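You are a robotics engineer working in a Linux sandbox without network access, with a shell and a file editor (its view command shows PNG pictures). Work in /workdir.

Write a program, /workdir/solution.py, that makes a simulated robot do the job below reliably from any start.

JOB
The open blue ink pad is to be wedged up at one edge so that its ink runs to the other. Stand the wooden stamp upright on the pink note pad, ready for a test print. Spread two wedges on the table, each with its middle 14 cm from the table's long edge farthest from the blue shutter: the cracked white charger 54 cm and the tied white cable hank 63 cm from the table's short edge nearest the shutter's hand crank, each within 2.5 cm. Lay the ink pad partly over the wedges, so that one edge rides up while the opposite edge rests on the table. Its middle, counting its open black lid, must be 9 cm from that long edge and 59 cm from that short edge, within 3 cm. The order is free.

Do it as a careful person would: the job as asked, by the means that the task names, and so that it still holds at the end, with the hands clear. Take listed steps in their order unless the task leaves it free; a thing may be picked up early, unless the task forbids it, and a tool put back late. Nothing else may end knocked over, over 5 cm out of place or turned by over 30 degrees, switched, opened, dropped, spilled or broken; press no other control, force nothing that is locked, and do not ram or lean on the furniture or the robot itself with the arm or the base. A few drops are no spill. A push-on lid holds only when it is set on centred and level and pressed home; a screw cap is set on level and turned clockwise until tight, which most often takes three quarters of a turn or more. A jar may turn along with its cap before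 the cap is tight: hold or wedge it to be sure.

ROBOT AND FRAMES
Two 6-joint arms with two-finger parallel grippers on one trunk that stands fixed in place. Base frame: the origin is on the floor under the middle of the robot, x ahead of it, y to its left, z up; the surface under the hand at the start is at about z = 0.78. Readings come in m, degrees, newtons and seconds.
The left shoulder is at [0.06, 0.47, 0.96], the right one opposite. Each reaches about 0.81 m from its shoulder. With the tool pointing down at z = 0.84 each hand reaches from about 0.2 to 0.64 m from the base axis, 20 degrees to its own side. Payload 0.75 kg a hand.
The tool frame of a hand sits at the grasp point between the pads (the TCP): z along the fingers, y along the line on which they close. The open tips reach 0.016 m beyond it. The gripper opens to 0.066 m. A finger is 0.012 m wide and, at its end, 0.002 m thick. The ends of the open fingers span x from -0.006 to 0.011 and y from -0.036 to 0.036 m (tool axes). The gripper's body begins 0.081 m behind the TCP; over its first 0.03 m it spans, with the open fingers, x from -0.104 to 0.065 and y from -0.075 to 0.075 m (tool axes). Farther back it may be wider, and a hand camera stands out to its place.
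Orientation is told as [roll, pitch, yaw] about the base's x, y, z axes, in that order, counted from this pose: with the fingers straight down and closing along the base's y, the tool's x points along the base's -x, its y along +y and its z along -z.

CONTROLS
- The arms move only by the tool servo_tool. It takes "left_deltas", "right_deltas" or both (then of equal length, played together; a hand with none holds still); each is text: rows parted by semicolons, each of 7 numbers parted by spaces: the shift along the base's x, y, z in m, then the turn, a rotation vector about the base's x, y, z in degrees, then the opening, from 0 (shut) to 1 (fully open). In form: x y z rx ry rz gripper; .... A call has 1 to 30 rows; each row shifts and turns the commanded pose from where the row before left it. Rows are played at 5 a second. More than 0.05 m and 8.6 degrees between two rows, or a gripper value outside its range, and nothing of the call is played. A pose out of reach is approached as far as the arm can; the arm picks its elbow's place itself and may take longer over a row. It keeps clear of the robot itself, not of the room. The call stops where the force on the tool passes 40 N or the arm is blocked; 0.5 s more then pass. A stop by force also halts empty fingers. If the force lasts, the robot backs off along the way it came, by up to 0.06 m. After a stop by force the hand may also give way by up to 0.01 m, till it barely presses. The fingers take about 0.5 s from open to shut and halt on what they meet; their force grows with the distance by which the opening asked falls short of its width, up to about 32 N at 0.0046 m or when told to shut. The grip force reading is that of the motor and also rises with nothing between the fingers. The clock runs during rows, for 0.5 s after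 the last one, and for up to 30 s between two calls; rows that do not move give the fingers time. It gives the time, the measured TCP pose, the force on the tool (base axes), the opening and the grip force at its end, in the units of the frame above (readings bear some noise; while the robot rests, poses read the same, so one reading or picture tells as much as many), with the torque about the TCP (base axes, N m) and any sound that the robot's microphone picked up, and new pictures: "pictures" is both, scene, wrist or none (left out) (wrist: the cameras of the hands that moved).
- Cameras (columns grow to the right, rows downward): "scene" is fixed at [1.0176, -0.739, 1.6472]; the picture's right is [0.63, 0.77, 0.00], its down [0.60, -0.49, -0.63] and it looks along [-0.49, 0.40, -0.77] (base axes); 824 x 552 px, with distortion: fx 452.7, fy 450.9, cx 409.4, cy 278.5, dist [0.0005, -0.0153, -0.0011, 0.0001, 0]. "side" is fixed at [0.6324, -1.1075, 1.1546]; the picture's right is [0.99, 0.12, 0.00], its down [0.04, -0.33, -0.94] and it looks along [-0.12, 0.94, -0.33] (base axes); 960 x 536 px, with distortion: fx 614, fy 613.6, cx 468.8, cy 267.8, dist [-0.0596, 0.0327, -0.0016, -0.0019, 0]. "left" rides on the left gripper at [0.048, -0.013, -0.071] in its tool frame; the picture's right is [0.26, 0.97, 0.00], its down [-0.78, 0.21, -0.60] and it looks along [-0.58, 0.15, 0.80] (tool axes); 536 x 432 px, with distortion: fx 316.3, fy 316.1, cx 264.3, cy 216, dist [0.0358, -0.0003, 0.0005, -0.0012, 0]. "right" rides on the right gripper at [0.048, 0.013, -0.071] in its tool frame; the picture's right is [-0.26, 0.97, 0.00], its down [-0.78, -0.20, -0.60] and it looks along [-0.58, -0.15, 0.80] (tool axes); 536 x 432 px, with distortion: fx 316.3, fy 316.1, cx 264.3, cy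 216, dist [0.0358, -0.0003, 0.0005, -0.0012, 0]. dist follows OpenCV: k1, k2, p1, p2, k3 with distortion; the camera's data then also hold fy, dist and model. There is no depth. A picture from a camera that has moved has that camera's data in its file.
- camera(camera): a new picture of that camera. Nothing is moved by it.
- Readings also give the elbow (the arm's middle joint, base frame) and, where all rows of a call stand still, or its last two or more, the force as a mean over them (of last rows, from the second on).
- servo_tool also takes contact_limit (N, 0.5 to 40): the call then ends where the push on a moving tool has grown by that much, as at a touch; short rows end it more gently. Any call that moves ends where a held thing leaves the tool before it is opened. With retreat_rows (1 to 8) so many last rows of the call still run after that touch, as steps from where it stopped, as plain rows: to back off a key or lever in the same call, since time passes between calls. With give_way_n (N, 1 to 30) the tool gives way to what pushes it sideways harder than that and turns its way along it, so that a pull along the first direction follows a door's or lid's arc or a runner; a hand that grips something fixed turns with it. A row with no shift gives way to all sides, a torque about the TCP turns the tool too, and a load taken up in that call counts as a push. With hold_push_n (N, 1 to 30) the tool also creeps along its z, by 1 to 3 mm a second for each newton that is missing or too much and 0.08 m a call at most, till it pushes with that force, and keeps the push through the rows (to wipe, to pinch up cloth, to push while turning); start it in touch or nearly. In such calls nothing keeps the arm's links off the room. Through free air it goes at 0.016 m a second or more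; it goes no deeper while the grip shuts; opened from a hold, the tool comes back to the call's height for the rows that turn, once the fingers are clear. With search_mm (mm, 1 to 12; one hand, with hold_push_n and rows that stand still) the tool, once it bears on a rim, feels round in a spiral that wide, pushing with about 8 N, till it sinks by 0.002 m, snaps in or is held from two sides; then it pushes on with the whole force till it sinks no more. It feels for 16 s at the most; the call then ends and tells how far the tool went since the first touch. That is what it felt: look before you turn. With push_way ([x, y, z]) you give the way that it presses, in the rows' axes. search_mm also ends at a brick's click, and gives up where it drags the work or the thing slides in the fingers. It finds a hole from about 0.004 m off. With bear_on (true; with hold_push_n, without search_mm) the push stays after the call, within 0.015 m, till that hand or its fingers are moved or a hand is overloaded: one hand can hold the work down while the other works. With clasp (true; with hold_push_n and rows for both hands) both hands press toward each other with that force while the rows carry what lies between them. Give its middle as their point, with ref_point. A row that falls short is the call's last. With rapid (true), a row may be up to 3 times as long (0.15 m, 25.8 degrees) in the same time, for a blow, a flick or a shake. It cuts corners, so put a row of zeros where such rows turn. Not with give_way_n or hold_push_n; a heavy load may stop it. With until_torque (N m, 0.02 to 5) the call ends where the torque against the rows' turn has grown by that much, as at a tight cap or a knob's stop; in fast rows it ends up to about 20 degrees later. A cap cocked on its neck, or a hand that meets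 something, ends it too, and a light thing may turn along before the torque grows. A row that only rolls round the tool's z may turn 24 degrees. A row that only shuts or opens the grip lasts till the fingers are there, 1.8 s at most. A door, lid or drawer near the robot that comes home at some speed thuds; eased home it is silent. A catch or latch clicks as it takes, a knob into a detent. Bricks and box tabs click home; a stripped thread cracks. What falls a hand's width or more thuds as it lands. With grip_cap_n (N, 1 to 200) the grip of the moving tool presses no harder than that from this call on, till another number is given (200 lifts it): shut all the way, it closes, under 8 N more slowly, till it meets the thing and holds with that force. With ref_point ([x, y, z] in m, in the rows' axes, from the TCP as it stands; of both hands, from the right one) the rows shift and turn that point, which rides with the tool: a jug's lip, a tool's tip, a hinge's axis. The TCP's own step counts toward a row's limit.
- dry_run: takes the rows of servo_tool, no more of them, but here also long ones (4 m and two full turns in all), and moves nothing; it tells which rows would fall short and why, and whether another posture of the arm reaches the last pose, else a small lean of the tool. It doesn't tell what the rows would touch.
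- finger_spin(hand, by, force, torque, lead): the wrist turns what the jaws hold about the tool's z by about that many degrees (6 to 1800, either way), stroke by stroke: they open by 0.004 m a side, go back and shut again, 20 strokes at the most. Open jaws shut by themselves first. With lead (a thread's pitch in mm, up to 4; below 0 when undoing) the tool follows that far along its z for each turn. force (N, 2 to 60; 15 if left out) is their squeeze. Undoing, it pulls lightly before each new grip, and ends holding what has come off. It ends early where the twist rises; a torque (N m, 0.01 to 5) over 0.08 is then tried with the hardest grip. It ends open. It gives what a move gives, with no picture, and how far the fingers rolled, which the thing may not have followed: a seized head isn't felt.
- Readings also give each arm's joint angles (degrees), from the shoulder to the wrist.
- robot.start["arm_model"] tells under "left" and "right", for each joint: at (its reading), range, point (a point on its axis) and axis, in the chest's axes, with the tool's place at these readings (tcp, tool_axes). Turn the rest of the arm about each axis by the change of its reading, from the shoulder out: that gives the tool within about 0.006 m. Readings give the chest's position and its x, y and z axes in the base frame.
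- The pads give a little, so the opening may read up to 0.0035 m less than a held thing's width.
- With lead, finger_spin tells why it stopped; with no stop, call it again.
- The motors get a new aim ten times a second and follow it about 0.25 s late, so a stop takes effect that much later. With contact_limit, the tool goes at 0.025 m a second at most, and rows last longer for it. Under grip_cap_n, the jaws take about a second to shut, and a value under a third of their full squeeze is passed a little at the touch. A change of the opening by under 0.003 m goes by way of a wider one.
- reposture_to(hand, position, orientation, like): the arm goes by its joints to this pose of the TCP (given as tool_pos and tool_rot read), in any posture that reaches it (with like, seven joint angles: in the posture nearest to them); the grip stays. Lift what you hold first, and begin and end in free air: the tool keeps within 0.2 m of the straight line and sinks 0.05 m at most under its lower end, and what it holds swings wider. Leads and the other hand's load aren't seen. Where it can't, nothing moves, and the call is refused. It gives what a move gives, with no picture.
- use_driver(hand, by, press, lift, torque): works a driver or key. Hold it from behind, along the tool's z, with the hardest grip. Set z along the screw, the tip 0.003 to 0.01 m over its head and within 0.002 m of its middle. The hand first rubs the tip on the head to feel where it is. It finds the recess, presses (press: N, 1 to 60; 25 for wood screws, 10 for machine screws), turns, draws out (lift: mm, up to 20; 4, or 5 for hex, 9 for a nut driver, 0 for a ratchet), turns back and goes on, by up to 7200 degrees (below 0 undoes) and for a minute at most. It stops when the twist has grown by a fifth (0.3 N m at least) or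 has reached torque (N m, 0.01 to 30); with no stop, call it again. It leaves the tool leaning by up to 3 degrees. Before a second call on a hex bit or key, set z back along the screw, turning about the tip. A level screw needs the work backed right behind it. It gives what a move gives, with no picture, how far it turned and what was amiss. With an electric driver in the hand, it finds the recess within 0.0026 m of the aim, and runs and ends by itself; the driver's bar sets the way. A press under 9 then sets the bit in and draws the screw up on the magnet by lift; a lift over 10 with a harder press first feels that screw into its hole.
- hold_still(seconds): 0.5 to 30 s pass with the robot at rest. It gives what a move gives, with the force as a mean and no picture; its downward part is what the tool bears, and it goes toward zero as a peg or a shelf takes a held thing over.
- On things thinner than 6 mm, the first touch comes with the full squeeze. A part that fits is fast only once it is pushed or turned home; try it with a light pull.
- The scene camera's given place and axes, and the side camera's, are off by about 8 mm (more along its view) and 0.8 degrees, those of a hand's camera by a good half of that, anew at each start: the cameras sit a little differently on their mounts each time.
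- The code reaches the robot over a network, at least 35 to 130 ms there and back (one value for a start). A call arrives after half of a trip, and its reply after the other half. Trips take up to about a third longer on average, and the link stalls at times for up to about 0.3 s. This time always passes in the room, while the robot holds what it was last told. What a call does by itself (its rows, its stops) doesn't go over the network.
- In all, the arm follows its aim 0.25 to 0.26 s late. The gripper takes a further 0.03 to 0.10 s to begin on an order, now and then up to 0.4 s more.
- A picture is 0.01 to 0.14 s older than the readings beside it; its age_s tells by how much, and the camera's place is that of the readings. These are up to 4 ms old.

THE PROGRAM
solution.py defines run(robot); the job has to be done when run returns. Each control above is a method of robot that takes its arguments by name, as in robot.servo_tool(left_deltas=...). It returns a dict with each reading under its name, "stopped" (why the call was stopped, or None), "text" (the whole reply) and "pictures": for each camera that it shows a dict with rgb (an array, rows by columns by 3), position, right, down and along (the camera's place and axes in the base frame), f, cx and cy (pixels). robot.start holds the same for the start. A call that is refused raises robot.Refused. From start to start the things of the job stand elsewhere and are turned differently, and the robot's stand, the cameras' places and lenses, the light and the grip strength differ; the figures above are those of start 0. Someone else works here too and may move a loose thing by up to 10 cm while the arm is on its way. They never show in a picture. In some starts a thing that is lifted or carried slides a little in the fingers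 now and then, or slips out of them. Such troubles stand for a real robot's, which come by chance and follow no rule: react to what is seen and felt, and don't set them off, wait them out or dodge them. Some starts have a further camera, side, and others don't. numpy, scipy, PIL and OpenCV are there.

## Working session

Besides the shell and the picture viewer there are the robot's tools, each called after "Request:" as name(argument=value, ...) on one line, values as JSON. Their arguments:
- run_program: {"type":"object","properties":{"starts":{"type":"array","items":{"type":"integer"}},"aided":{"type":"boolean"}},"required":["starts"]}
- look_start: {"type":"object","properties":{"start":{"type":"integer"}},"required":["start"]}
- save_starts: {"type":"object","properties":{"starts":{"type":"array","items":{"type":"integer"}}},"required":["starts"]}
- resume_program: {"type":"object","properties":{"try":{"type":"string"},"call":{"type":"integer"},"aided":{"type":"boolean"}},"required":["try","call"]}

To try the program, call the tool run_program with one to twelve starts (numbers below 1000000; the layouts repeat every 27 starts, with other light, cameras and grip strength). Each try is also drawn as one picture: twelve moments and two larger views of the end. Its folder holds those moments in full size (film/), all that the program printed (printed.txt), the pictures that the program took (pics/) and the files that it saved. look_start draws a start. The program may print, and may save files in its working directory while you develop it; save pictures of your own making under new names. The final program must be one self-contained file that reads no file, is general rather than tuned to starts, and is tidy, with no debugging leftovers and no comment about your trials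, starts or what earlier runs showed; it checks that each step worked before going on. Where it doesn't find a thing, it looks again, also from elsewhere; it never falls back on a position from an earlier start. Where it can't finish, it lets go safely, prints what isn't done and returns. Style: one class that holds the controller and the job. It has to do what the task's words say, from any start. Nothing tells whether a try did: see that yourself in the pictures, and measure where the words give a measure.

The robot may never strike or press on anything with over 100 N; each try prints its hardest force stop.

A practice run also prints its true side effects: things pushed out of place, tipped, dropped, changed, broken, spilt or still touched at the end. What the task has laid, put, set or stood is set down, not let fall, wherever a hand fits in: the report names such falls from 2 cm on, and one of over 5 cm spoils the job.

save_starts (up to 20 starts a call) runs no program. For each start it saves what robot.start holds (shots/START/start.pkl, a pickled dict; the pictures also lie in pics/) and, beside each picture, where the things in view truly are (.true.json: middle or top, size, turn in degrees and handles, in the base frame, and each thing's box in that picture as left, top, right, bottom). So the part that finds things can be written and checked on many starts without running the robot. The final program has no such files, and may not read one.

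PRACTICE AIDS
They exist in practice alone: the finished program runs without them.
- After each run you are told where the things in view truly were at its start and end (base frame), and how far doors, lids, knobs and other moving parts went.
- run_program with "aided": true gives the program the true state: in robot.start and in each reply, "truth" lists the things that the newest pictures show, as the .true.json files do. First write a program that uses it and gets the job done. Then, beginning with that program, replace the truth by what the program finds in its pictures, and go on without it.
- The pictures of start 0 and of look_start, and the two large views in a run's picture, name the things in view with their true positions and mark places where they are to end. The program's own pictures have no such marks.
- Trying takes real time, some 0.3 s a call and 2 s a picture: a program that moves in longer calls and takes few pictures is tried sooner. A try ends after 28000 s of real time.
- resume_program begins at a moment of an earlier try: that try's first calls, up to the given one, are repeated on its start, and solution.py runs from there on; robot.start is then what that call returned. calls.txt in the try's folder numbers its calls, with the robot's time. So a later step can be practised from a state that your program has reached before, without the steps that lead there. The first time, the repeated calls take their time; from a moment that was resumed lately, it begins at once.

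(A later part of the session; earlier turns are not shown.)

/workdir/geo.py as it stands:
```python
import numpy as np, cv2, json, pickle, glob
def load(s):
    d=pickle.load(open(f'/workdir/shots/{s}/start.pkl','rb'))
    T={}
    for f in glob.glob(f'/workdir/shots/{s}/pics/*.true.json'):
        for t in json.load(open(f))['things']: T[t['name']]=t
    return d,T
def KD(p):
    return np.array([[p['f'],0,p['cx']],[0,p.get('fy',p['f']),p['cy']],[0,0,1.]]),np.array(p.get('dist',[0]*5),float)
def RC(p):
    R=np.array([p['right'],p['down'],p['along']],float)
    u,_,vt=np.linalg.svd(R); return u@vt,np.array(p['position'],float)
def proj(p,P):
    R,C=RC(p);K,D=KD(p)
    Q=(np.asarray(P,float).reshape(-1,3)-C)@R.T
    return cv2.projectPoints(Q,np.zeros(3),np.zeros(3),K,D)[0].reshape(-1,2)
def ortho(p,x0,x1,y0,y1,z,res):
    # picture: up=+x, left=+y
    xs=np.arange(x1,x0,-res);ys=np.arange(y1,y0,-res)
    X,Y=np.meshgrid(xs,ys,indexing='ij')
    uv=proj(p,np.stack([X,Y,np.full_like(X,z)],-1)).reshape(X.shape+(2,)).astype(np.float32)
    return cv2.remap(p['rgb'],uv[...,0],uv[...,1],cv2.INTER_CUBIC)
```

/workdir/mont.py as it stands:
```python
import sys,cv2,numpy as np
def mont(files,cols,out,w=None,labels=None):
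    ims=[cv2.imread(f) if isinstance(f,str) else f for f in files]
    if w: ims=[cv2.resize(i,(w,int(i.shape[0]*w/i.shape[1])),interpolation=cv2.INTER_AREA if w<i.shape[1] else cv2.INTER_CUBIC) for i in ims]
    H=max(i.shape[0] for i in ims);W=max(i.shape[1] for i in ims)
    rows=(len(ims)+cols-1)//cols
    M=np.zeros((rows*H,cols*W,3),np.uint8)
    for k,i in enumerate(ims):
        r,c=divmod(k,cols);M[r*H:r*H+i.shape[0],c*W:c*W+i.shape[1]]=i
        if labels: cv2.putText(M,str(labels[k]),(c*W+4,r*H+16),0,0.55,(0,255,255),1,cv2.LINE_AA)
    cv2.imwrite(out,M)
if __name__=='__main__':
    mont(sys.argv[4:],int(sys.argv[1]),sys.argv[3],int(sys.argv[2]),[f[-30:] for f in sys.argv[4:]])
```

View /workdir/v/a.png

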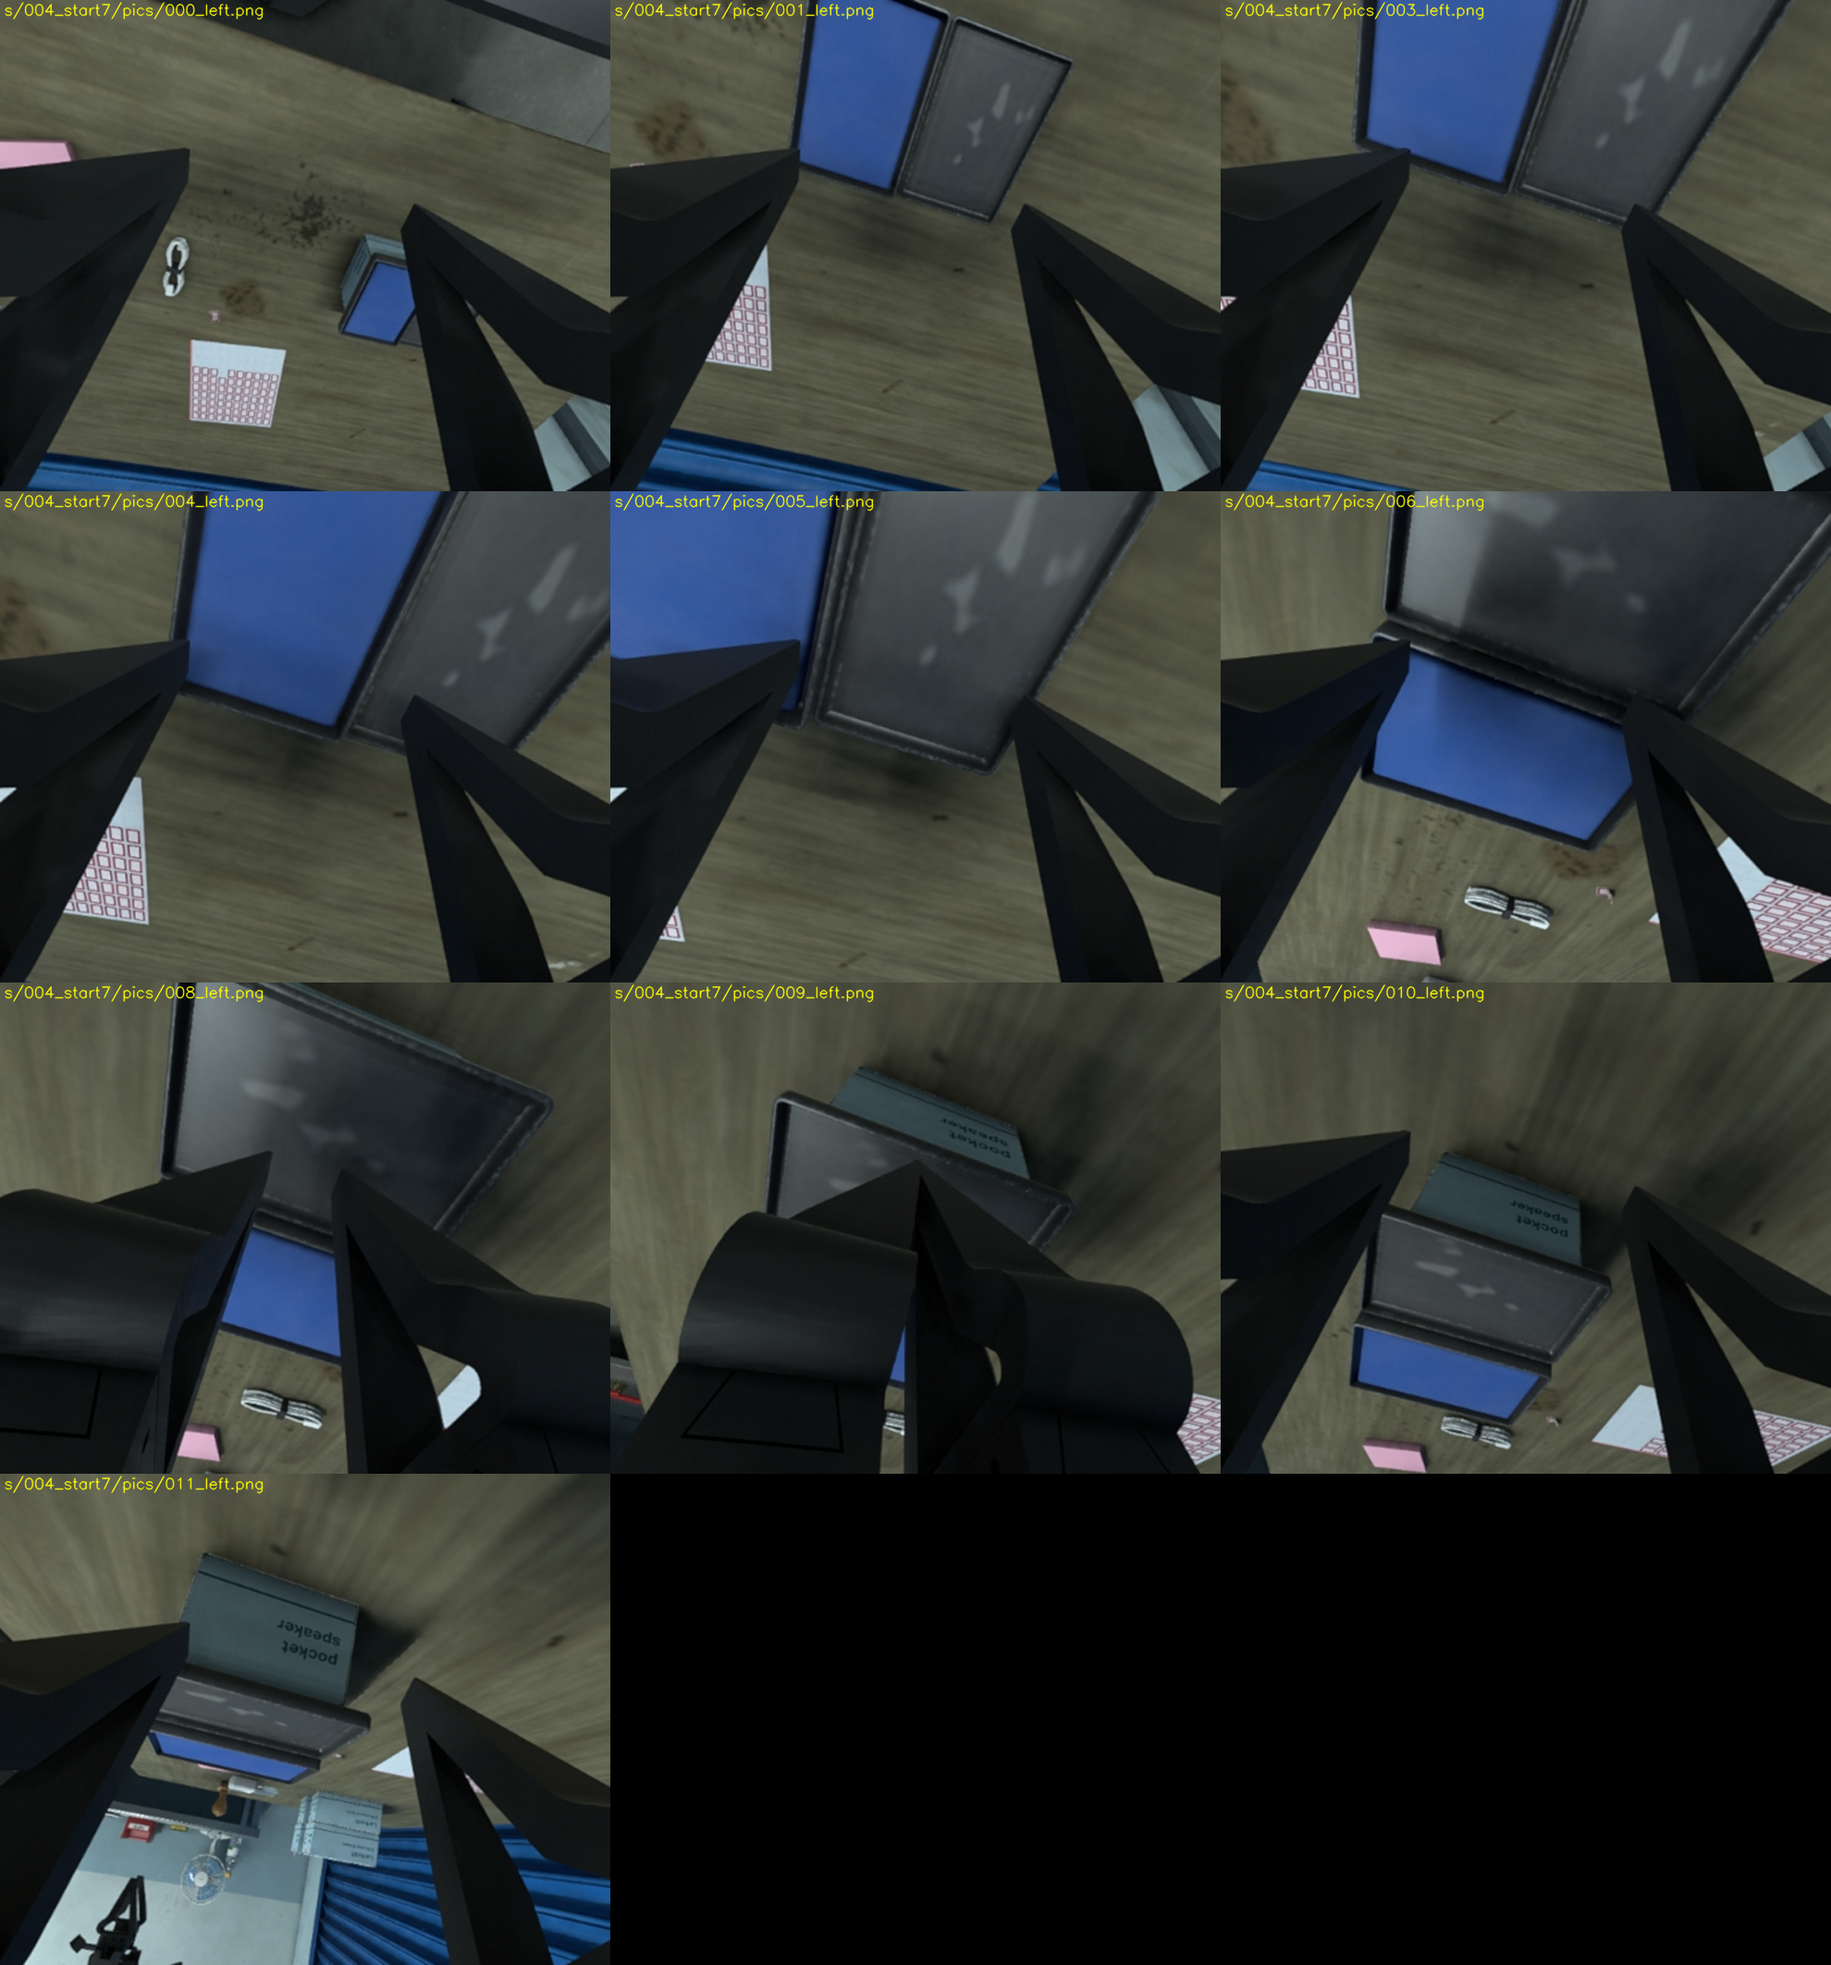

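View /workdir/runs/004_start7/film.png

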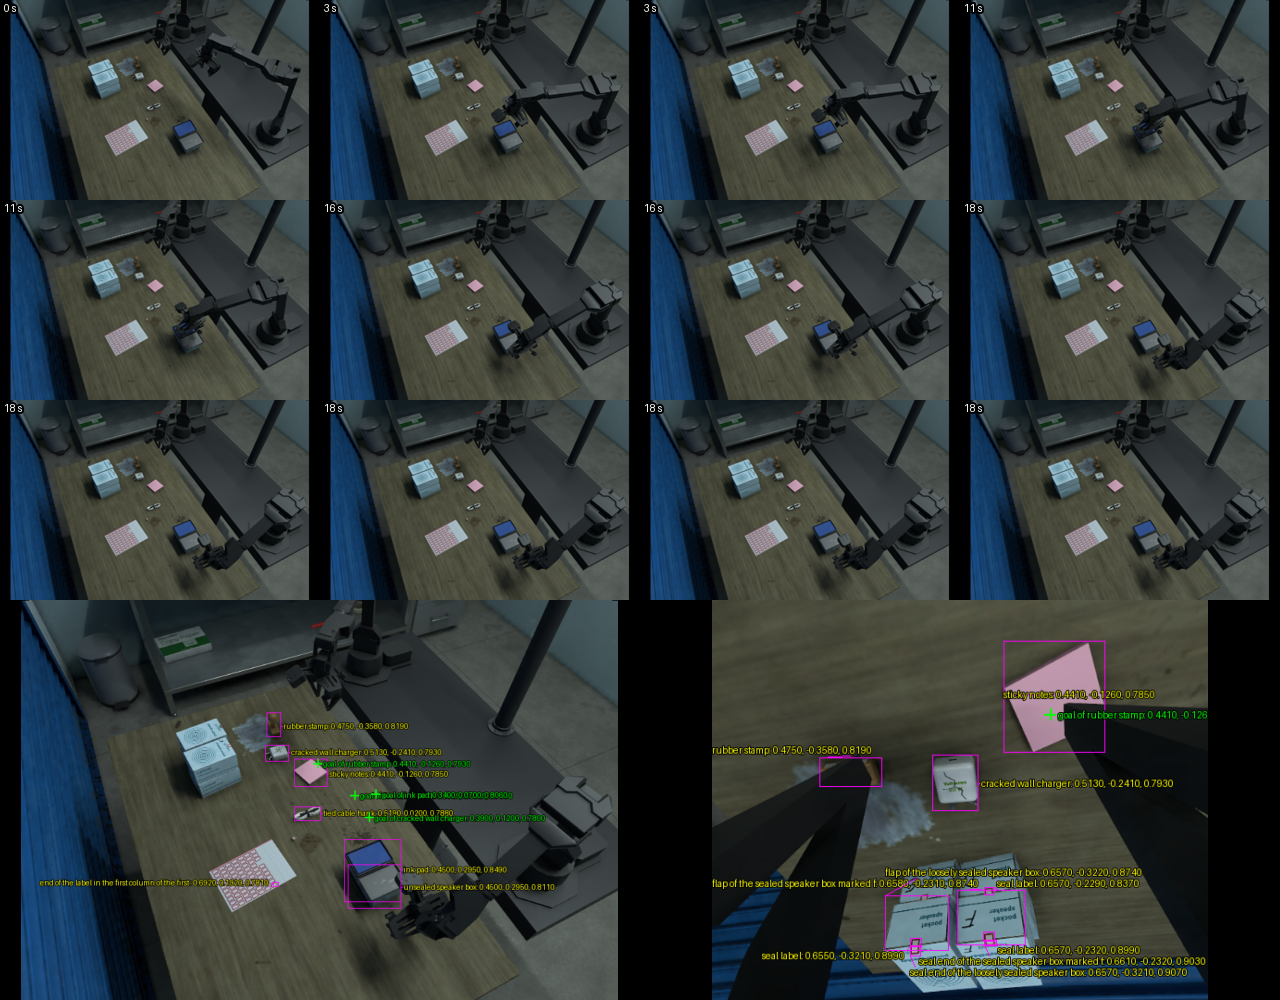

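```bash
cd /workdir; python3 - <<'E'
import cv2,numpy as np
from mont import mont
def g(f,x0,y0,x1,y1,k):
    im=cv2.imread(f)[y0:y1,x0:x1].astype(np.float32)/255
    im=(np.clip(im*2,0,1)**.6*255).astype(np.uint8)
    return cv2.resize(im,None,fx=k,fy=k,interpolation=cv2.INTER_CUBIC)
P='runs/004_start7/pics/'
mont([g(P+'006_left.png',110,60,440,330,3),g(P+'010_left.png',90,160,420,430,3),g(P+'005_left.png',110,20,440,290,3),g(P+'011_left.png',80,70,410,340,3)],2,'v/a.png')
E
```

```text
(no output)
```

View /workdir/v/a.png

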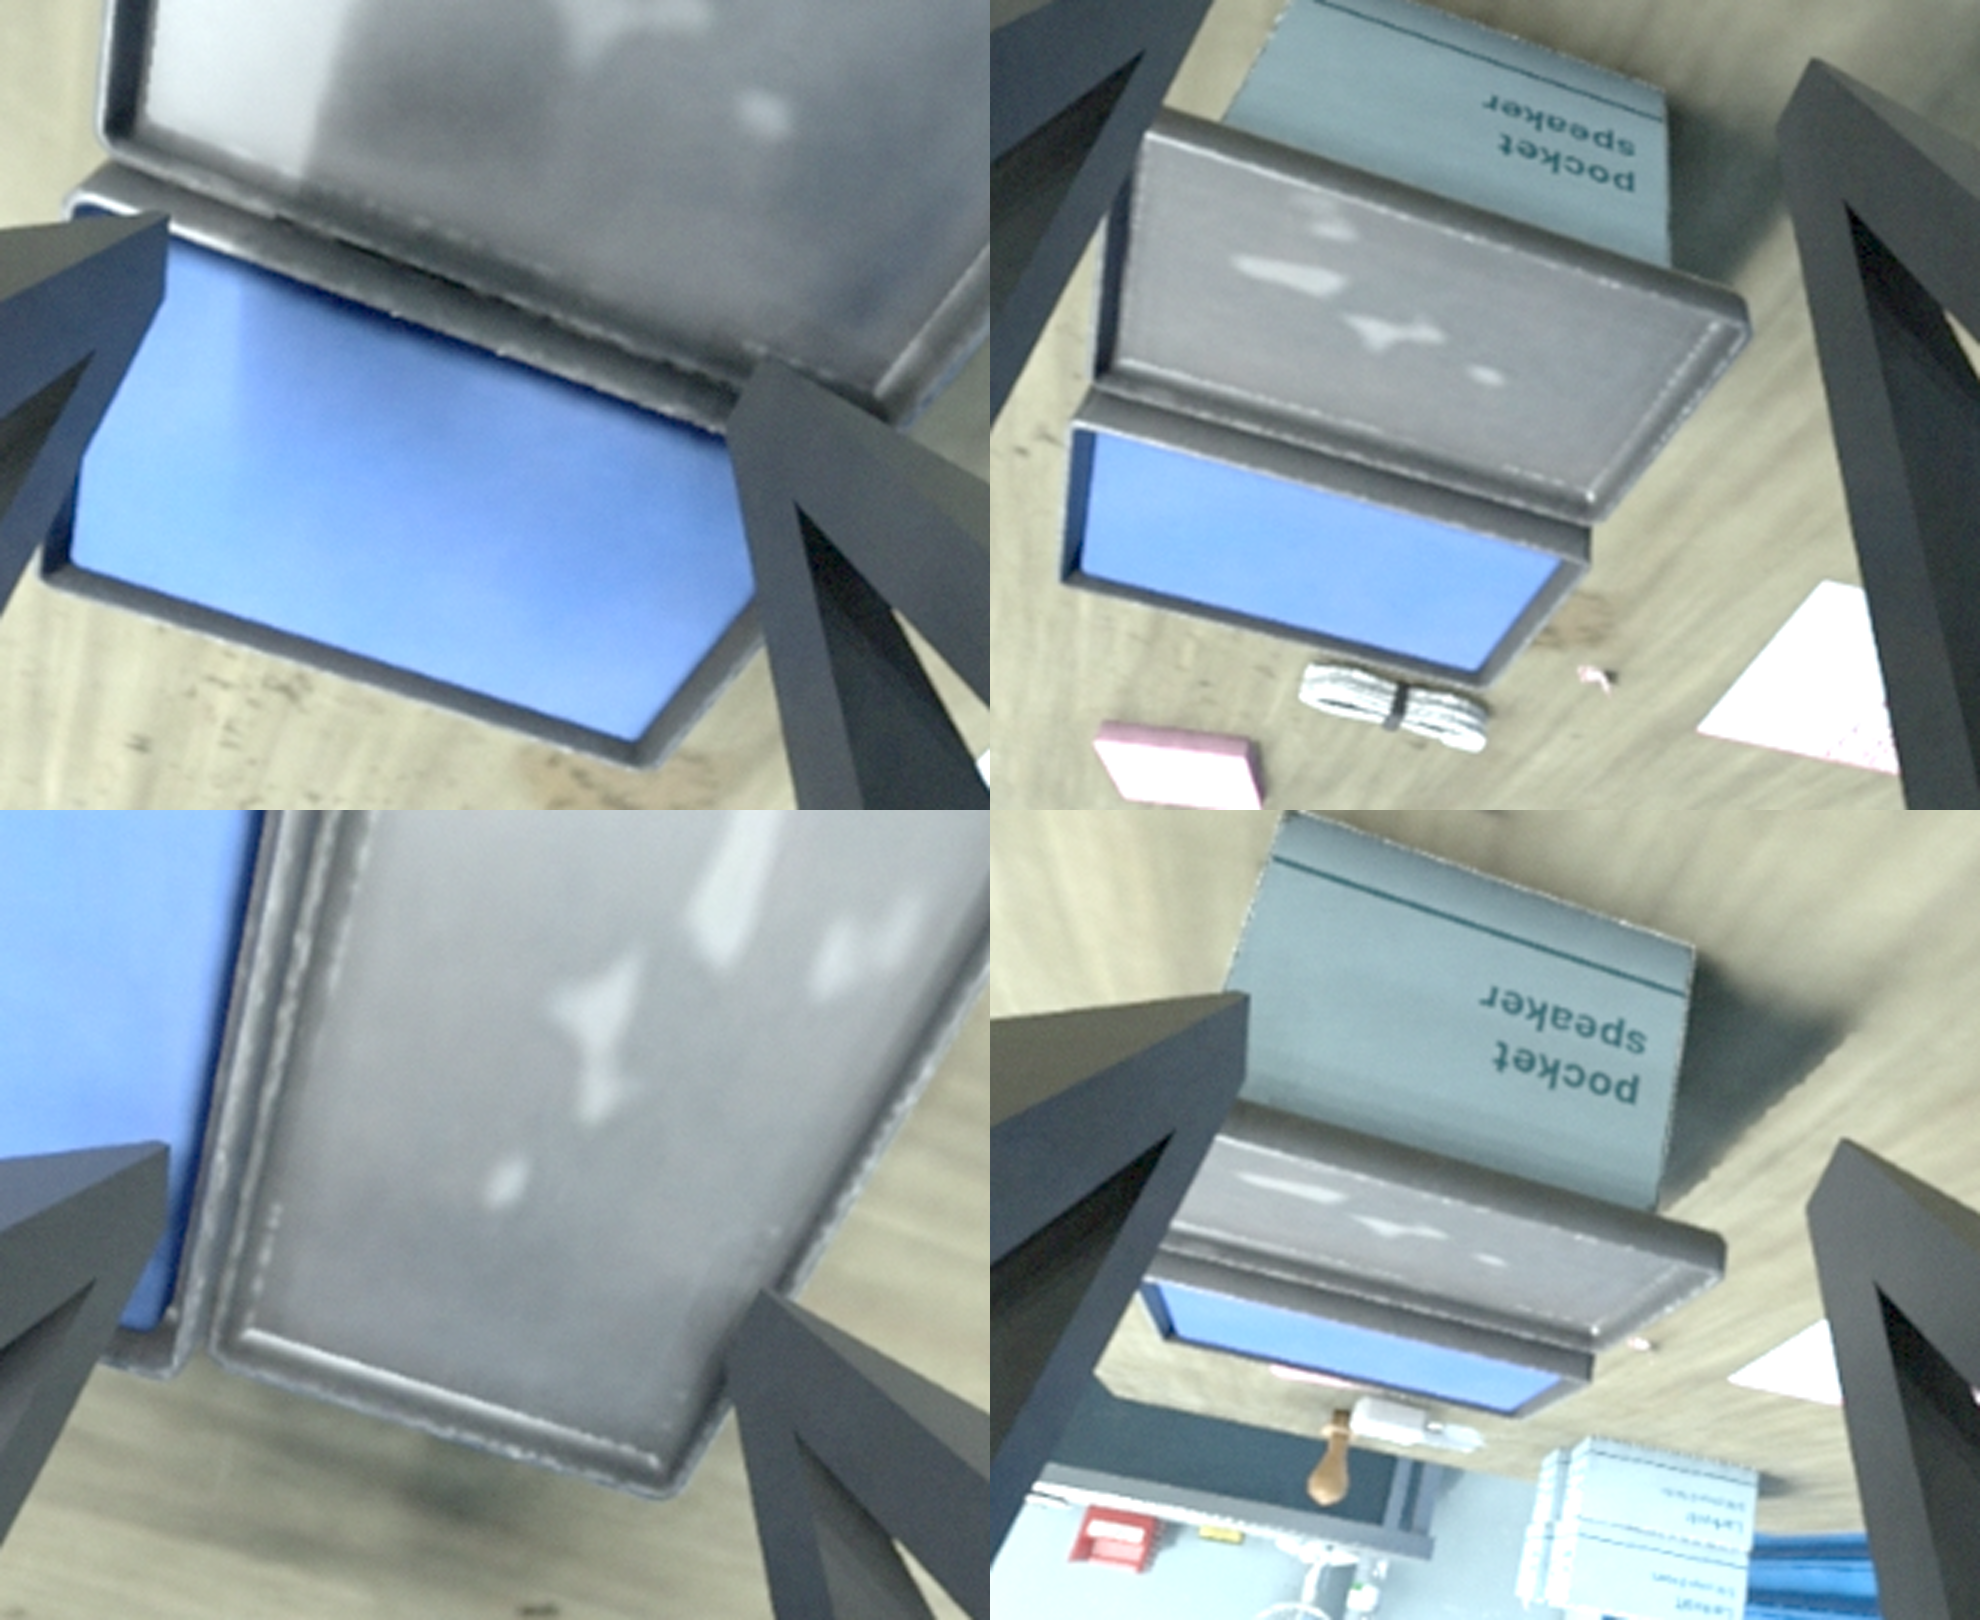

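```bash
cd /workdir; cat > vis.py <<'E'
import cv2
import numpy as np
from types import SimpleNamespace
from scipy.optimize import least_squares
from scipy.spatial.transform import Rotation

TABLE_Z = 0.78
TABLE = np.array([0.76, 1.22])

def turn(v):
    return cv2.Rodrigues(np.asarray(v, float))[0]

def make_view(pic):
    u, _, vt = np.linalg.svd(np.array([pic['right'], pic['down'], pic['along']], float).T)
    return SimpleNamespace(R=u @ vt, C=np.array(pic['position'], float), rgb=np.asarray(pic['rgb'])[..., :3],
        f=np.array([pic['f'], pic.get('fy', pic['f'])], float), c=np.array([pic['cx'], pic['cy']], float),
        dist=np.array(pic.get('dist', np.zeros(5)), float))

def moved(view, R, C):
    return SimpleNamespace(**{**vars(view), 'R': R, 'C': C})

def project(view, points):
    q = (np.asarray(points, float) - view.C) @ view.R
    z = np.maximum(q[..., 2], 1e-3)
    x, y = np.clip(q[..., 0] / z, -1.6, 1.6), np.clip(q[..., 1] / z, -1.6, 1.6)
    k1, k2, p1, p2, k3 = view.dist
    r2 = x * x + y * y
    k = 1 + r2 * (k1 + r2 * (k2 + r2 * k3))
    uv = np.stack([x * k + 2 * p1 * x * y + p2 * (r2 + 2 * x * x), y * k + p1 * (r2 + 2 * y * y) + 2 * p2 * x * y], -1)
    return np.where(q[..., 2:] > 1e-3, uv * view.f + view.c, -1e4)

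def rays(view, uv):
    K = np.array([[view.f[0], 0, view.c[0]], [0, view.f[1], view.c[1]], [0, 0, 1]])
    n = cv2.undistortPoints(np.asarray(uv, float).reshape(-1, 1, 2), K, view.dist).reshape(-1, 2)
    return np.c_[n, np.ones(len(n))] @ view.R.T

def on_plane(view, uv, z):
    d = rays(view, uv)
    return view.C + d * ((z - view.C[2]) / d[:, 2])[:, None]

def sample(image, uv):
    uv = np.asarray(uv, np.float32)
    return cv2.remap(image, uv[..., 0], uv[..., 1], cv2.INTER_LINEAR, borderMode=cv2.BORDER_REPLICATE)

def inside(view, uv, margin=2):
    h, w = view.rgb.shape[:2]
    return (uv[..., 0] >= margin) & (uv[..., 1] >= margin) & (uv[..., 0] < w - 1 - margin) & (uv[..., 1] < h - 1 - margin)

def grid(lo, hi, step, z):
    x, y = np.meshgrid(np.arange(lo[0], hi[0], step), np.arange(lo[1], hi[1], step), indexing='ij')
    return np.stack([x, y, np.full_like(x, z)], -1)

def tones(rgb, blur=0.7):
    v = np.log(cv2.GaussianBlur(rgb.astype(np.float32), (0, 0), blur) + 6)
    return np.dstack([v.mean(2), v[..., 0] - v[..., 1], v[..., 1] - v[..., 2]])

def find_table(view, dbg=None):
    """view re-posed in the table frame (origin at table centre), and table centre in base"""
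    step = 0.004
    G = grid((0.0, -0.95), (1.3, 0.95), step, TABLE_Z)
    uv = project(view, G)
    T = tones(view.rgb)
    top, ok = sample(T, uv), inside(view, uv)
    mid = ok & (abs(G[..., 0] - 0.6) < 0.2) & (abs(G[..., 1]) < 0.4)
    wood = np.median(top[mid], 0)
    d = (T - wood) / (0.7, 0.08, 0.14)
    like = sample(np.exp(-0.5 * (d * d).sum(2)).astype(np.float32), uv)
    n = (TABLE / step).astype(int)
    score = cv2.boxFilter(np.where(ok, like - 0.45, 0).astype(np.float32), -1, (int(n[1]), int(n[0])), borderType=cv2.BORDER_CONSTANT)
    centre = G[np.unravel_index(score.argmax(), score.shape)] * (1, 1, 0)
    likeimg = np.exp(-0.5 * (d * d).sum(2)).astype(np.float32)
    lin = cv2.GaussianBlur(view.rgb.astype(np.float32), (0, 0), 0.5)
    given = view
    x = np.r_[np.zeros(6), centre[:2], 0]
    def pose(x):
        Rt = turn([0, 0, -x[8]])
        return moved(given, Rt @ turn(x[:3]) @ given.R, Rt @ (given.C + x[3:6] - (x[6], x[7], 0)))
    for reach, res in ((0.06, 0.002), (0.012, 0.001), (0.008, 0.0005)):
        view = pose(x)
        pts, sides = [], []
        for axis in (0, 1):
            for sign in (-1, 1):
                t = np.linspace(-0.47, 0.47, 80) * TABLE[1 - axis]
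                s = np.arange(-reach - 0.01, reach + 0.01, res)
                P = np.full((len(t), len(s), 3), TABLE_Z)
                P[..., axis] = sign * (TABLE[axis] / 2 + s)
                P[..., 1 - axis] = t[:, None]
                uv = project(view, P)
                seen = inside(view, uv)
                k = int(round(0.005 / res))
                if reach > 0.02:
                    prof = cv2.blur(sample(likeimg, uv), (k, 1))
                    tone = cv2.blur(sample(T, uv), (k, 1))
                    jump = np.linalg.norm((np.roll(tone, k, 1) - np.roll(tone, -k, 1)) / (0.5, 0.15, 0.2), axis=2)
                    gain = np.roll(prof, 2 * k, 1) ** 0.5 * np.minimum(jump, 1) * (np.roll(prof, k, 1) > np.roll(prof, -k, 1) - 0.1) * seen * np.roll(seen, -k, 1)
                    gain[:, :2 * k] = gain[:, -2 * k:] = 0
                    best = (0, None)
                    for slope in np.linspace(-0.05, 0.05, 41):
                        idx = np.arange(len(s))[None] + np.round(slope * t / res).astype(int)[:, None]
                        total = np.take_along_axis(gain, np.clip(idx, 0, len(s) - 1), 1).sum(0)
                        if total.max() > best[0]:
                            best = total.max(), np.clip(idx[:, total.argmax()], 0, len(s) - 1)
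                    if best[0] < 5:
                        continue
                    j = best[1]
                    good = gain[np.arange(len(t)), j] > 0.3
                else:
                    prof = sample(lin, uv)
                    g = np.linalg.norm(np.gradient(cv2.GaussianBlur(prof, (0, 0), sigmaX=0.001 / res, sigmaY=0.01), axis=1), axis=2)
                    g[:, abs(s) > reach] = 0
                    j = g.argmax(1)
                    r = np.arange(len(t))
                    good = seen.all(1) & (abs(s[j]) < reach - res) & (sample(likeimg, uv)[r, np.maximum(j - int(0.008 / res), 0)] > 0.3) & (g[r, j] / res > 800)
                pts.append(uv[np.arange(len(t)), j][good])
                sides += [(axis, sign)] * int(good.sum())
        pts, sides = np.vstack(pts), np.array(sides)
        def miss(x):
            hit = on_plane(pose(x), pts, TABLE_Z)
            e = (hit[np.arange(len(hit)), sides[:, 0]] * sides[:, 1] - TABLE[sides[:, 0]] / 2) / 0.002
            e = e / np.sqrt(np.sqrt(1 + e * e))
            return np.r_[e * 0.4, x[:3] / 0.012, x[3:6] / 0.008, x[8] / 0.003]
        x = least_squares(miss, x, x_scale=0.01).x
    if dbg is not None:
        dbg.update(pts=pts, sides=sides, x=x, res=miss(x)[:-7] / .4, wood=wood)
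    return pose(x), x[6:9]
E
cat > t1.py <<'E'
from vis import *
from geo import load
from mont import mont
import time,sys
ims=[];lab=[]
for s in range(40):
    d,T=load(s);v=make_view(d['pictures']['scene']);dbg={}
    t0=time.time();w,c=find_table(v,dbg)
    tt=np.array(T['packing table']['top'])
    print(s,np.round((c[:2]-tt[:2])*1000,1),np.round(np.degrees(c[2]),2),'rot',np.round(np.degrees(dbg['x'][:3]),2),np.round(dbg['x'][3:6]*1000,1),[int(((dbg['sides']==k).all(1)).sum()) for k in[(0,-1),(0,1),(1,-1),(1,1)]],'res',np.round(np.percentile(abs(dbg['res']),[50,90]),2),round(time.time()-t0,2))
    G=grid((-.42,-.65),(.42,.65),.002,.79)
    o=cv2.convertScaleAbs(sample(w.rgb,project(w,G))[...,::-1],alpha=1.5).copy()
    n=T['sticky notes'];a=np.radians(n['yaw'])
    P=np.array(n['centre'][:2])-tt[:2]+np.array([[1,1],[1,-1],[-1,-1],[-1,1]])*.038@np.array([[np.cos(a),np.sin(a)],[-np.sin(a),np.cos(a)]])
    cv2.polylines(o,[np.int32(((P+(.42,.65))/.002)[:,::-1]*16)],True,(0,0,255),1,cv2.LINE_AA,4)
    ims.append(o);lab.append(s)
mont(ims[:12],3,'v/a.png',None,lab)
E
python3 t1.py
```

```text
0 [ 6.9 10.7] 0.05 rot [-0.17 -0.6  -0.81] [  0.    0.  -17.1] [60, 80, 80, 79] res [0.6  1.43] 0.38
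1 [3.2 8.7] 0.05 rot [-0.24 -0.04 -0.79] [ 0.   0.  -0.9] [80, 48, 73, 11] res [0.3 0.9] 0.3
2 [ -3.5 -35.1] 0.01 rot [ 0.1  -0.03 -0.1 ] [ 0. -0. -1.] [79, 0, 0, 68] res [0.52 1.58] 0.32
3 [ 9.5 -7.5] -0.03 rot [0.02 0.03 0.54] [0.  0.  7.7] [62, 60, 80, 11] res [0.25 0.99] 0.21
4 [-15.9   3.4] 0.01 rot [-0.58 -0.8  -0.1 ] [ 0.   0.  -2.7] [75, 80, 80, 80] res [0.24 0.83] 0.28
5 [2.7 3. ] 0.03 rot [ 0.33 -0.47 -0.49] [0.  0.  2.8] [76, 80, 80, 80] res [0.26 1.13] 0.31
6 [1.5 4.2] -0.03 rot [-0.13 -0.15  0.54] [ 0.   0.  -7.1] [73, 80, 80, 78] res [0.3  0.99] 0.29
7 [11.5 -1.1] -0.0 rot [-0.44  1.    0.05] [0.  0.  0.8] [73, 61, 74, 8] res [0.31 0.94] 0.31
8 [  0.  -12.6] 0.04 rot [-0.05 -0.28 -0.61] [ 0.  -0.   5.2] [79, 62, 60, 23] res [0.28 0.81] 0.31
9 [-2.9 -2.6] 0.05 rot [-0.41 -0.23 -0.77] [ 0.   0.  -1.5] [80, 80, 80, 78] res [0.28 1.01] 0.32
10 [-6.   6.3] -0.07 rot [ 0.04 -0.34  1.09] [0.  0.  2.5] [80, 49, 80, 16] res [0.38 0.94] 0.26
11 [-2.4  1.6] -0.04 rot [ 0.52 -0.04  0.64] [ 0.   0.  -5.2] [76, 80, 80, 79] res [0.3  1.01] 0.32
12 [-5.1  8.2] -0.0 rot [0.39 0.56 0.06] [0.  0.  7.5] [79, 80, 80, 79] res [0.27 0.94] 0.27
13 [ 1.2 -5.9] -0.03 rot [ 1.02 -0.32  0.44] [ 0. -0.  5.] [80, 80, 58, 50] res [0.24 1.01] 0.34
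14 [-4.9  3.1] -0.02 rot [0.87 0.95 0.27] [0.  0.  6.3] [66, 80, 80, 80] res [0.25 1.01] 0.32
15 [-7.  -0.5] -0.01 rot [ 0.23 -0.02  0.17] [0.  0.  2.3] [64, 55, 62, 25] res [0.45 1.09] 0.31
16 [-7.9 -1. ] 0.01 rot [ 0.39  0.13 -0.13] [0.  0.  6.9] [78, 47, 80, 22] res [0.3  1.09] 0.3
17 [  4.8 -12.5] 0.02 rot [-0.09 -0.39 -0.3 ] [ 0.   0.  -5.1] [79, 80, 80, 80] res [0.3  1.04] 0.29
18 [ 7.  -2.9] 0.02 rot [ 0.11 -0.78 -0.26] [ 0. -0. -8.] [78, 50, 73, 29] res [0.31 0.91] 0.31
19 [ 5.1 10.7] -0.02 rot [0.14 0.02 0.38] [ 0.   0.  -1.9] [62, 78, 73, 80] res [0.19 0.73] 0.34
20 [20.7 21.5] 0.03 rot [-0.02 -0.09 -0.4 ] [ 0.   0.  15.8] [73, 58, 21, 25] res [0.52 1.52] 0.37
21 [-11.2   3. ] -0.02 rot [1.05 0.64 0.28] [ 0.   0.  16.2] [68, 80, 80, 78] res [0.27 1.01] 0.3
22 [ 6.2 -1.7] 0.01 rot [ 0.58 -0.13 -0.1 ] [ 0.   0.  -3.8] [63, 68, 80, 20] res [0.23 0.83] 0.3
23 [-12.1  14.2] 0.01 rot [ 0.47 -0.21 -0.14] [0.  0.  3.7] [75, 61, 60, 14] res [0.38 0.96] 0.4
24 [ 3.3 13.4] -0.06 rot [-0.13 -0.17  0.89] [ 0.   0.  -5.4] [79, 80, 80, 79] res [0.29 1.1 ] 0.32
25 [  9.6 -10.7] 0.1 rot [-0.41 -0.14 -1.56] [0.  0.  7.6] [66, 56, 79, 14] res [0.35 1.05] 0.39
26 [-2.1  9.9] -0.02 rot [ 0.69 -0.17  0.39] [0.  0.  3.6] [78, 80, 69, 80] res [0.29 0.98] 0.38
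27 [0.8 1.1] -0.01 rot [ 0.3  -0.69  0.13] [ 0.   0.  -4.5] [61, 80, 80, 80] res [0.27 0.94] 0.32
28 [2.1 7.3] 0.02 rot [-0.21 -0.25 -0.32] [0.  0.  0.4] [79, 56, 62, 23] res [0.27 1.  ] 0.3
29 [0.8 1.4] 0.03 rot [-0.53  0.21 -0.45] [0. 0. 3.] [79, 80, 80, 80] res [0.26 0.98] 0.3
30 [ 4.6 11.3] 0.09 rot [ 0.77  0.15 -1.42] [  0.    0.  -12.3] [67, 64, 62, 15] res [0.27 0.96] 0.34
31 [-2.5  4.1] -0.0 rot [ 0.05 -0.11  0.02] [ 0.   0.  -3.1] [68, 80, 80, 79] res [0.26 0.97] 0.31
32 [-5.  28.9] -0.01 rot [-0.01  0.41  0.23] [ 0.   0.  -4.2] [59, 79, 52, 77] res [0.41 1.38] 0.4
33 [ 5.2 -6.9] -0.03 rot [-0.63  0.09  0.44] [ 0.  -0.  -1.6] [76, 74, 80, 74] res [0.21 0.73] 0.27
34 [-6.4  7.2] 0.03 rot [ 0.63 -0.19 -0.43] [0.  0.  0.3] [79, 80, 80, 80] res [0.28 1.07] 0.3
35 [22.2 14.3] -0.01 rot [ 2.52 -1.45  0.14] [  0.    0.  -34.1] [39, 79, 79, 50] res [0.67 1.77] 0.47
36 [ 0.3 -8.3] 0.02 rot [ 0.1  -0.02 -0.34] [0.  0.  9.4] [70, 80, 58, 49] res [0.22 0.85] 0.32
37 [-8.9  1.4] 0.01 rot [-0.32  0.8  -0.11] [0.  0.  3.1] [78, 80, 80, 80] res [0.29 1.12] 0.31
38 [-4.6  1.4] -0.03 rot [0.59 0.61 0.54] [0.  0.  7.9] [75, 80, 80, 77] res [0.27 0.84] 0.25
39 [-0.2 -4.7] 0.05 rot [ 0.28  0.19 -0.75] [0.  0.  3.5] [76, 58, 72, 15] res [0.4  1.06] 0.32/workdir/vis.py:95: RuntimeWarning: invalid value encountered in sqrt
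  gain = np.roll(prof, 2 * k, 1) ** 0.5 * np.minimum(jump, 1) * (np.roll(prof, k, 1) > np.roll(prof, -k, 1) - 0.1) * seen * np.roll(seen, -k, 1)
```

View /workdir/v/a.png

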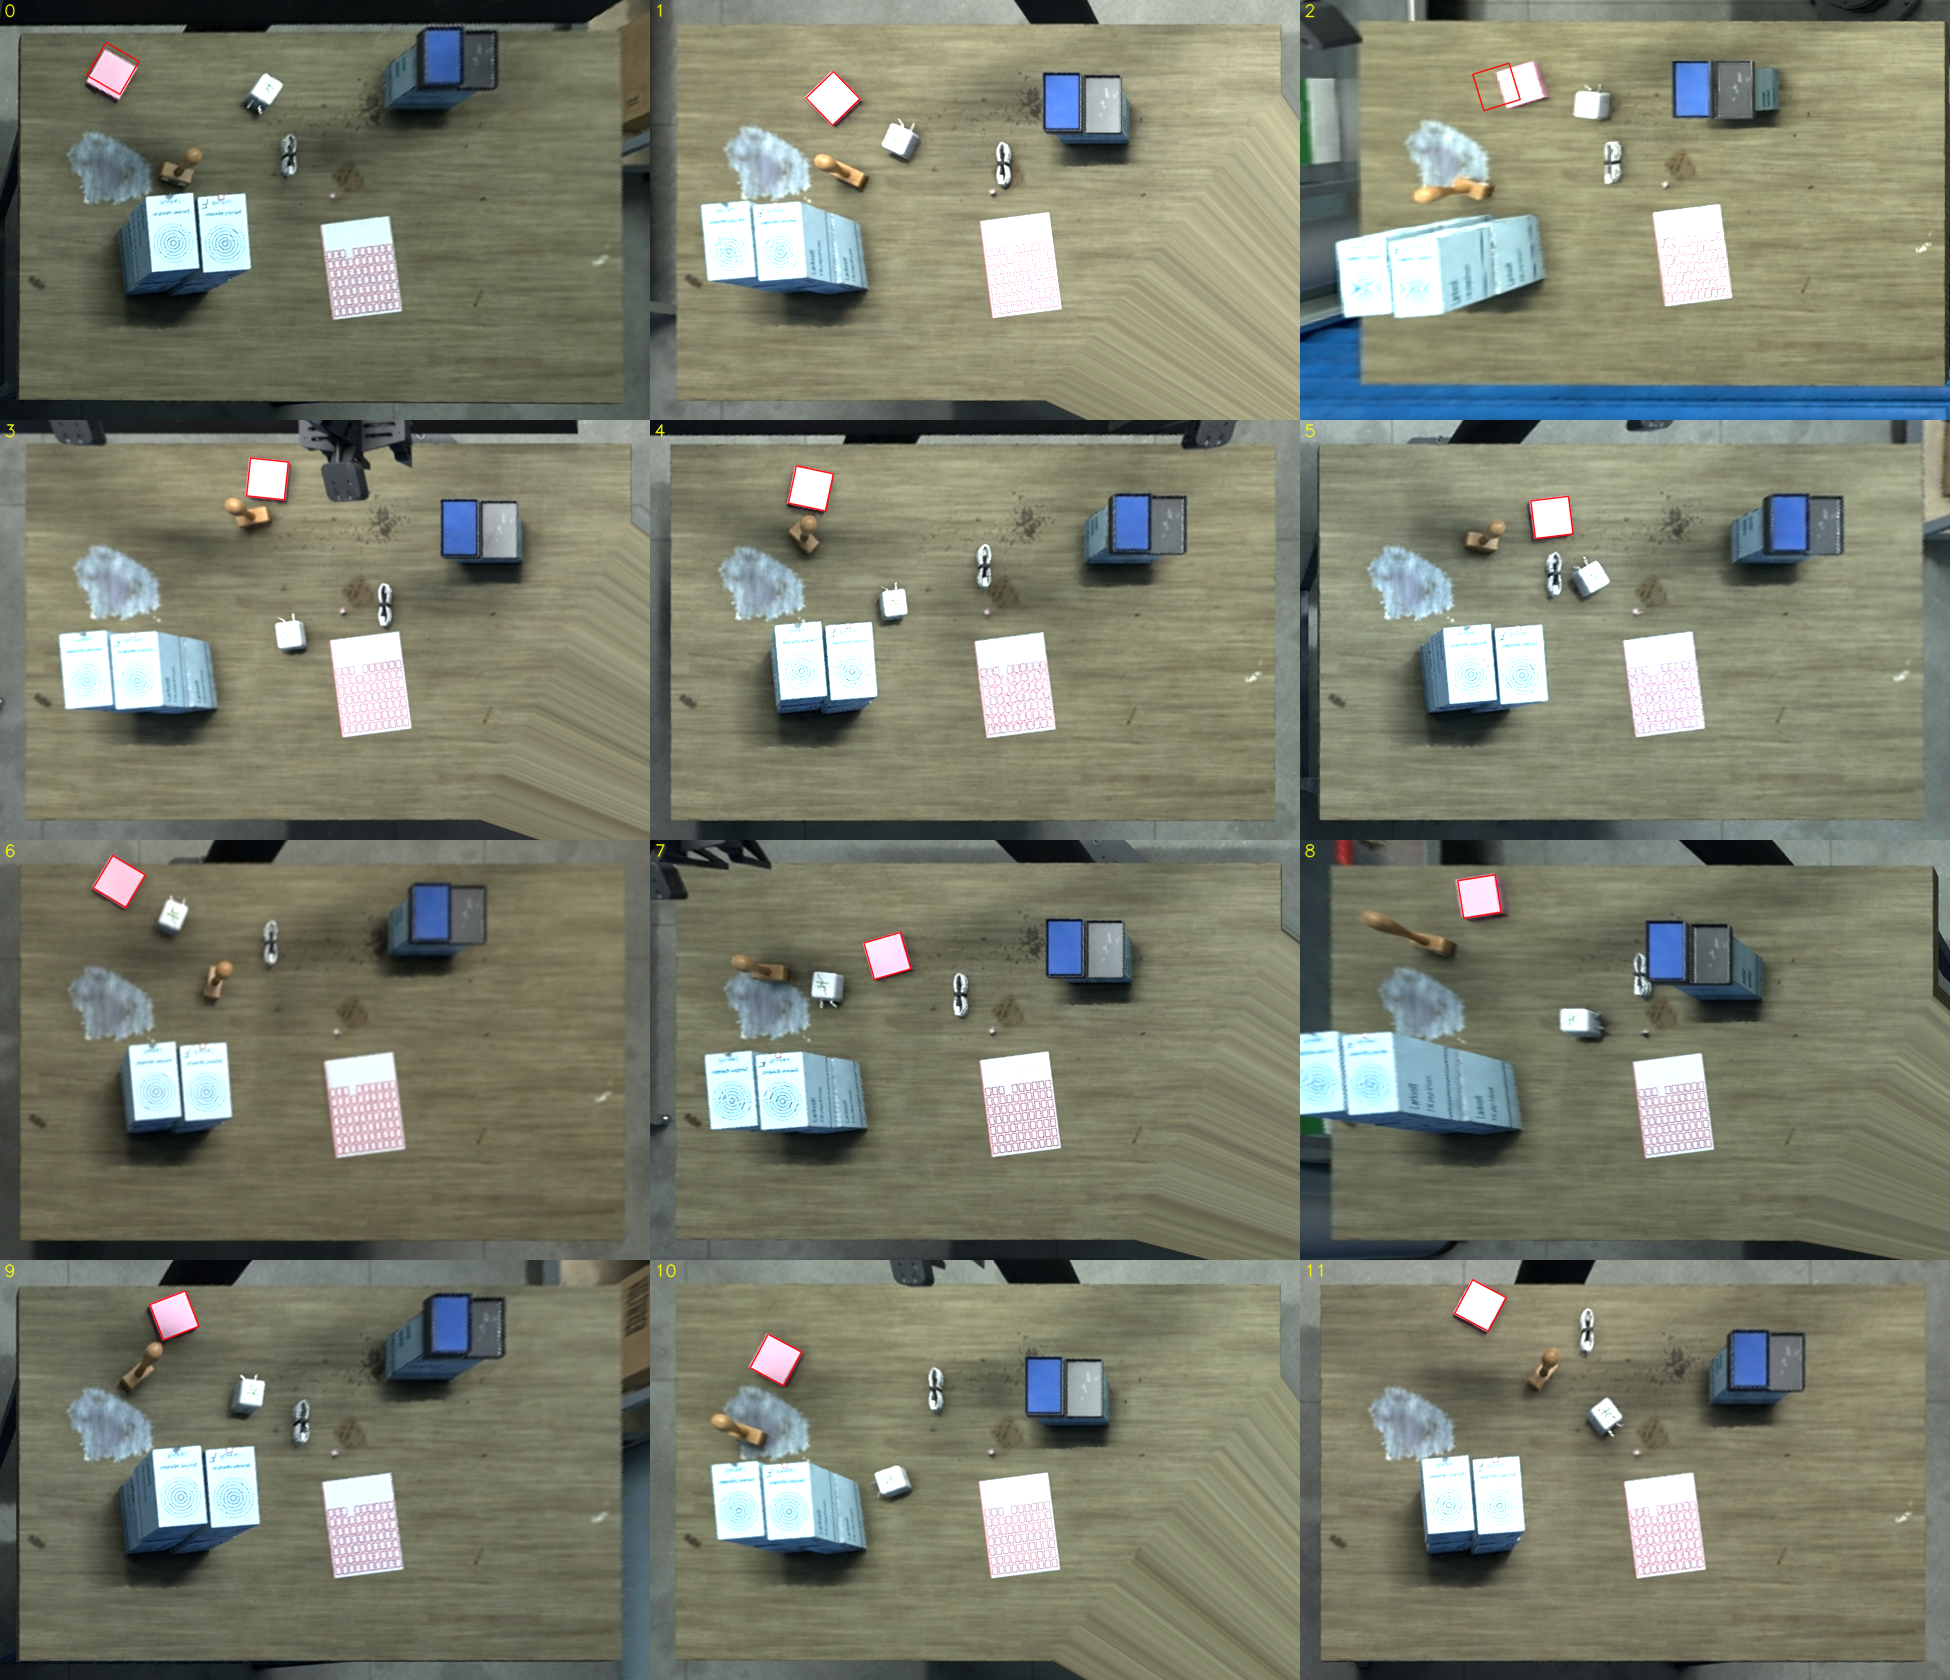

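```bash
cd /workdir; python3 - <<'E' 2>/dev/null
from vis import *
from geo import load
from mont import mont
ims=[];lab=[]
for s in [0,1,2,5,8,13,20,32,35,9,14,6]:
    d,T=load(s);v=make_view(d['pictures']['scene'])
    w,c=find_table(v)
    row=[]
    for axis,sign in[(0,-1),(0,1),(1,-1),(1,1)]:
        t=np.linspace(-.5,.5,480)*TABLE[1-axis];ss=np.arange(-.05,.06,.0008)
        P=np.full((len(ss),len(t),3),.78);P[...,axis]=sign*(TABLE[axis]/2+ss[:,None]);P[...,1-axis]=t
        uv=project(w,P);o=sample(w.rgb,uv)*inside(w,uv)[...,None]
        o=((o/255.)**.6*330).clip(0,255).astype(np.uint8)[...,::-1].copy()
        o[62,::8]=(0,0,255);o[-2:]=255
        ims.append(o);lab.append(f'{s} {axis}{sign:+d}')
mont(ims,4,'v/a.png',None,lab)
E
```

```text
(no output)
```

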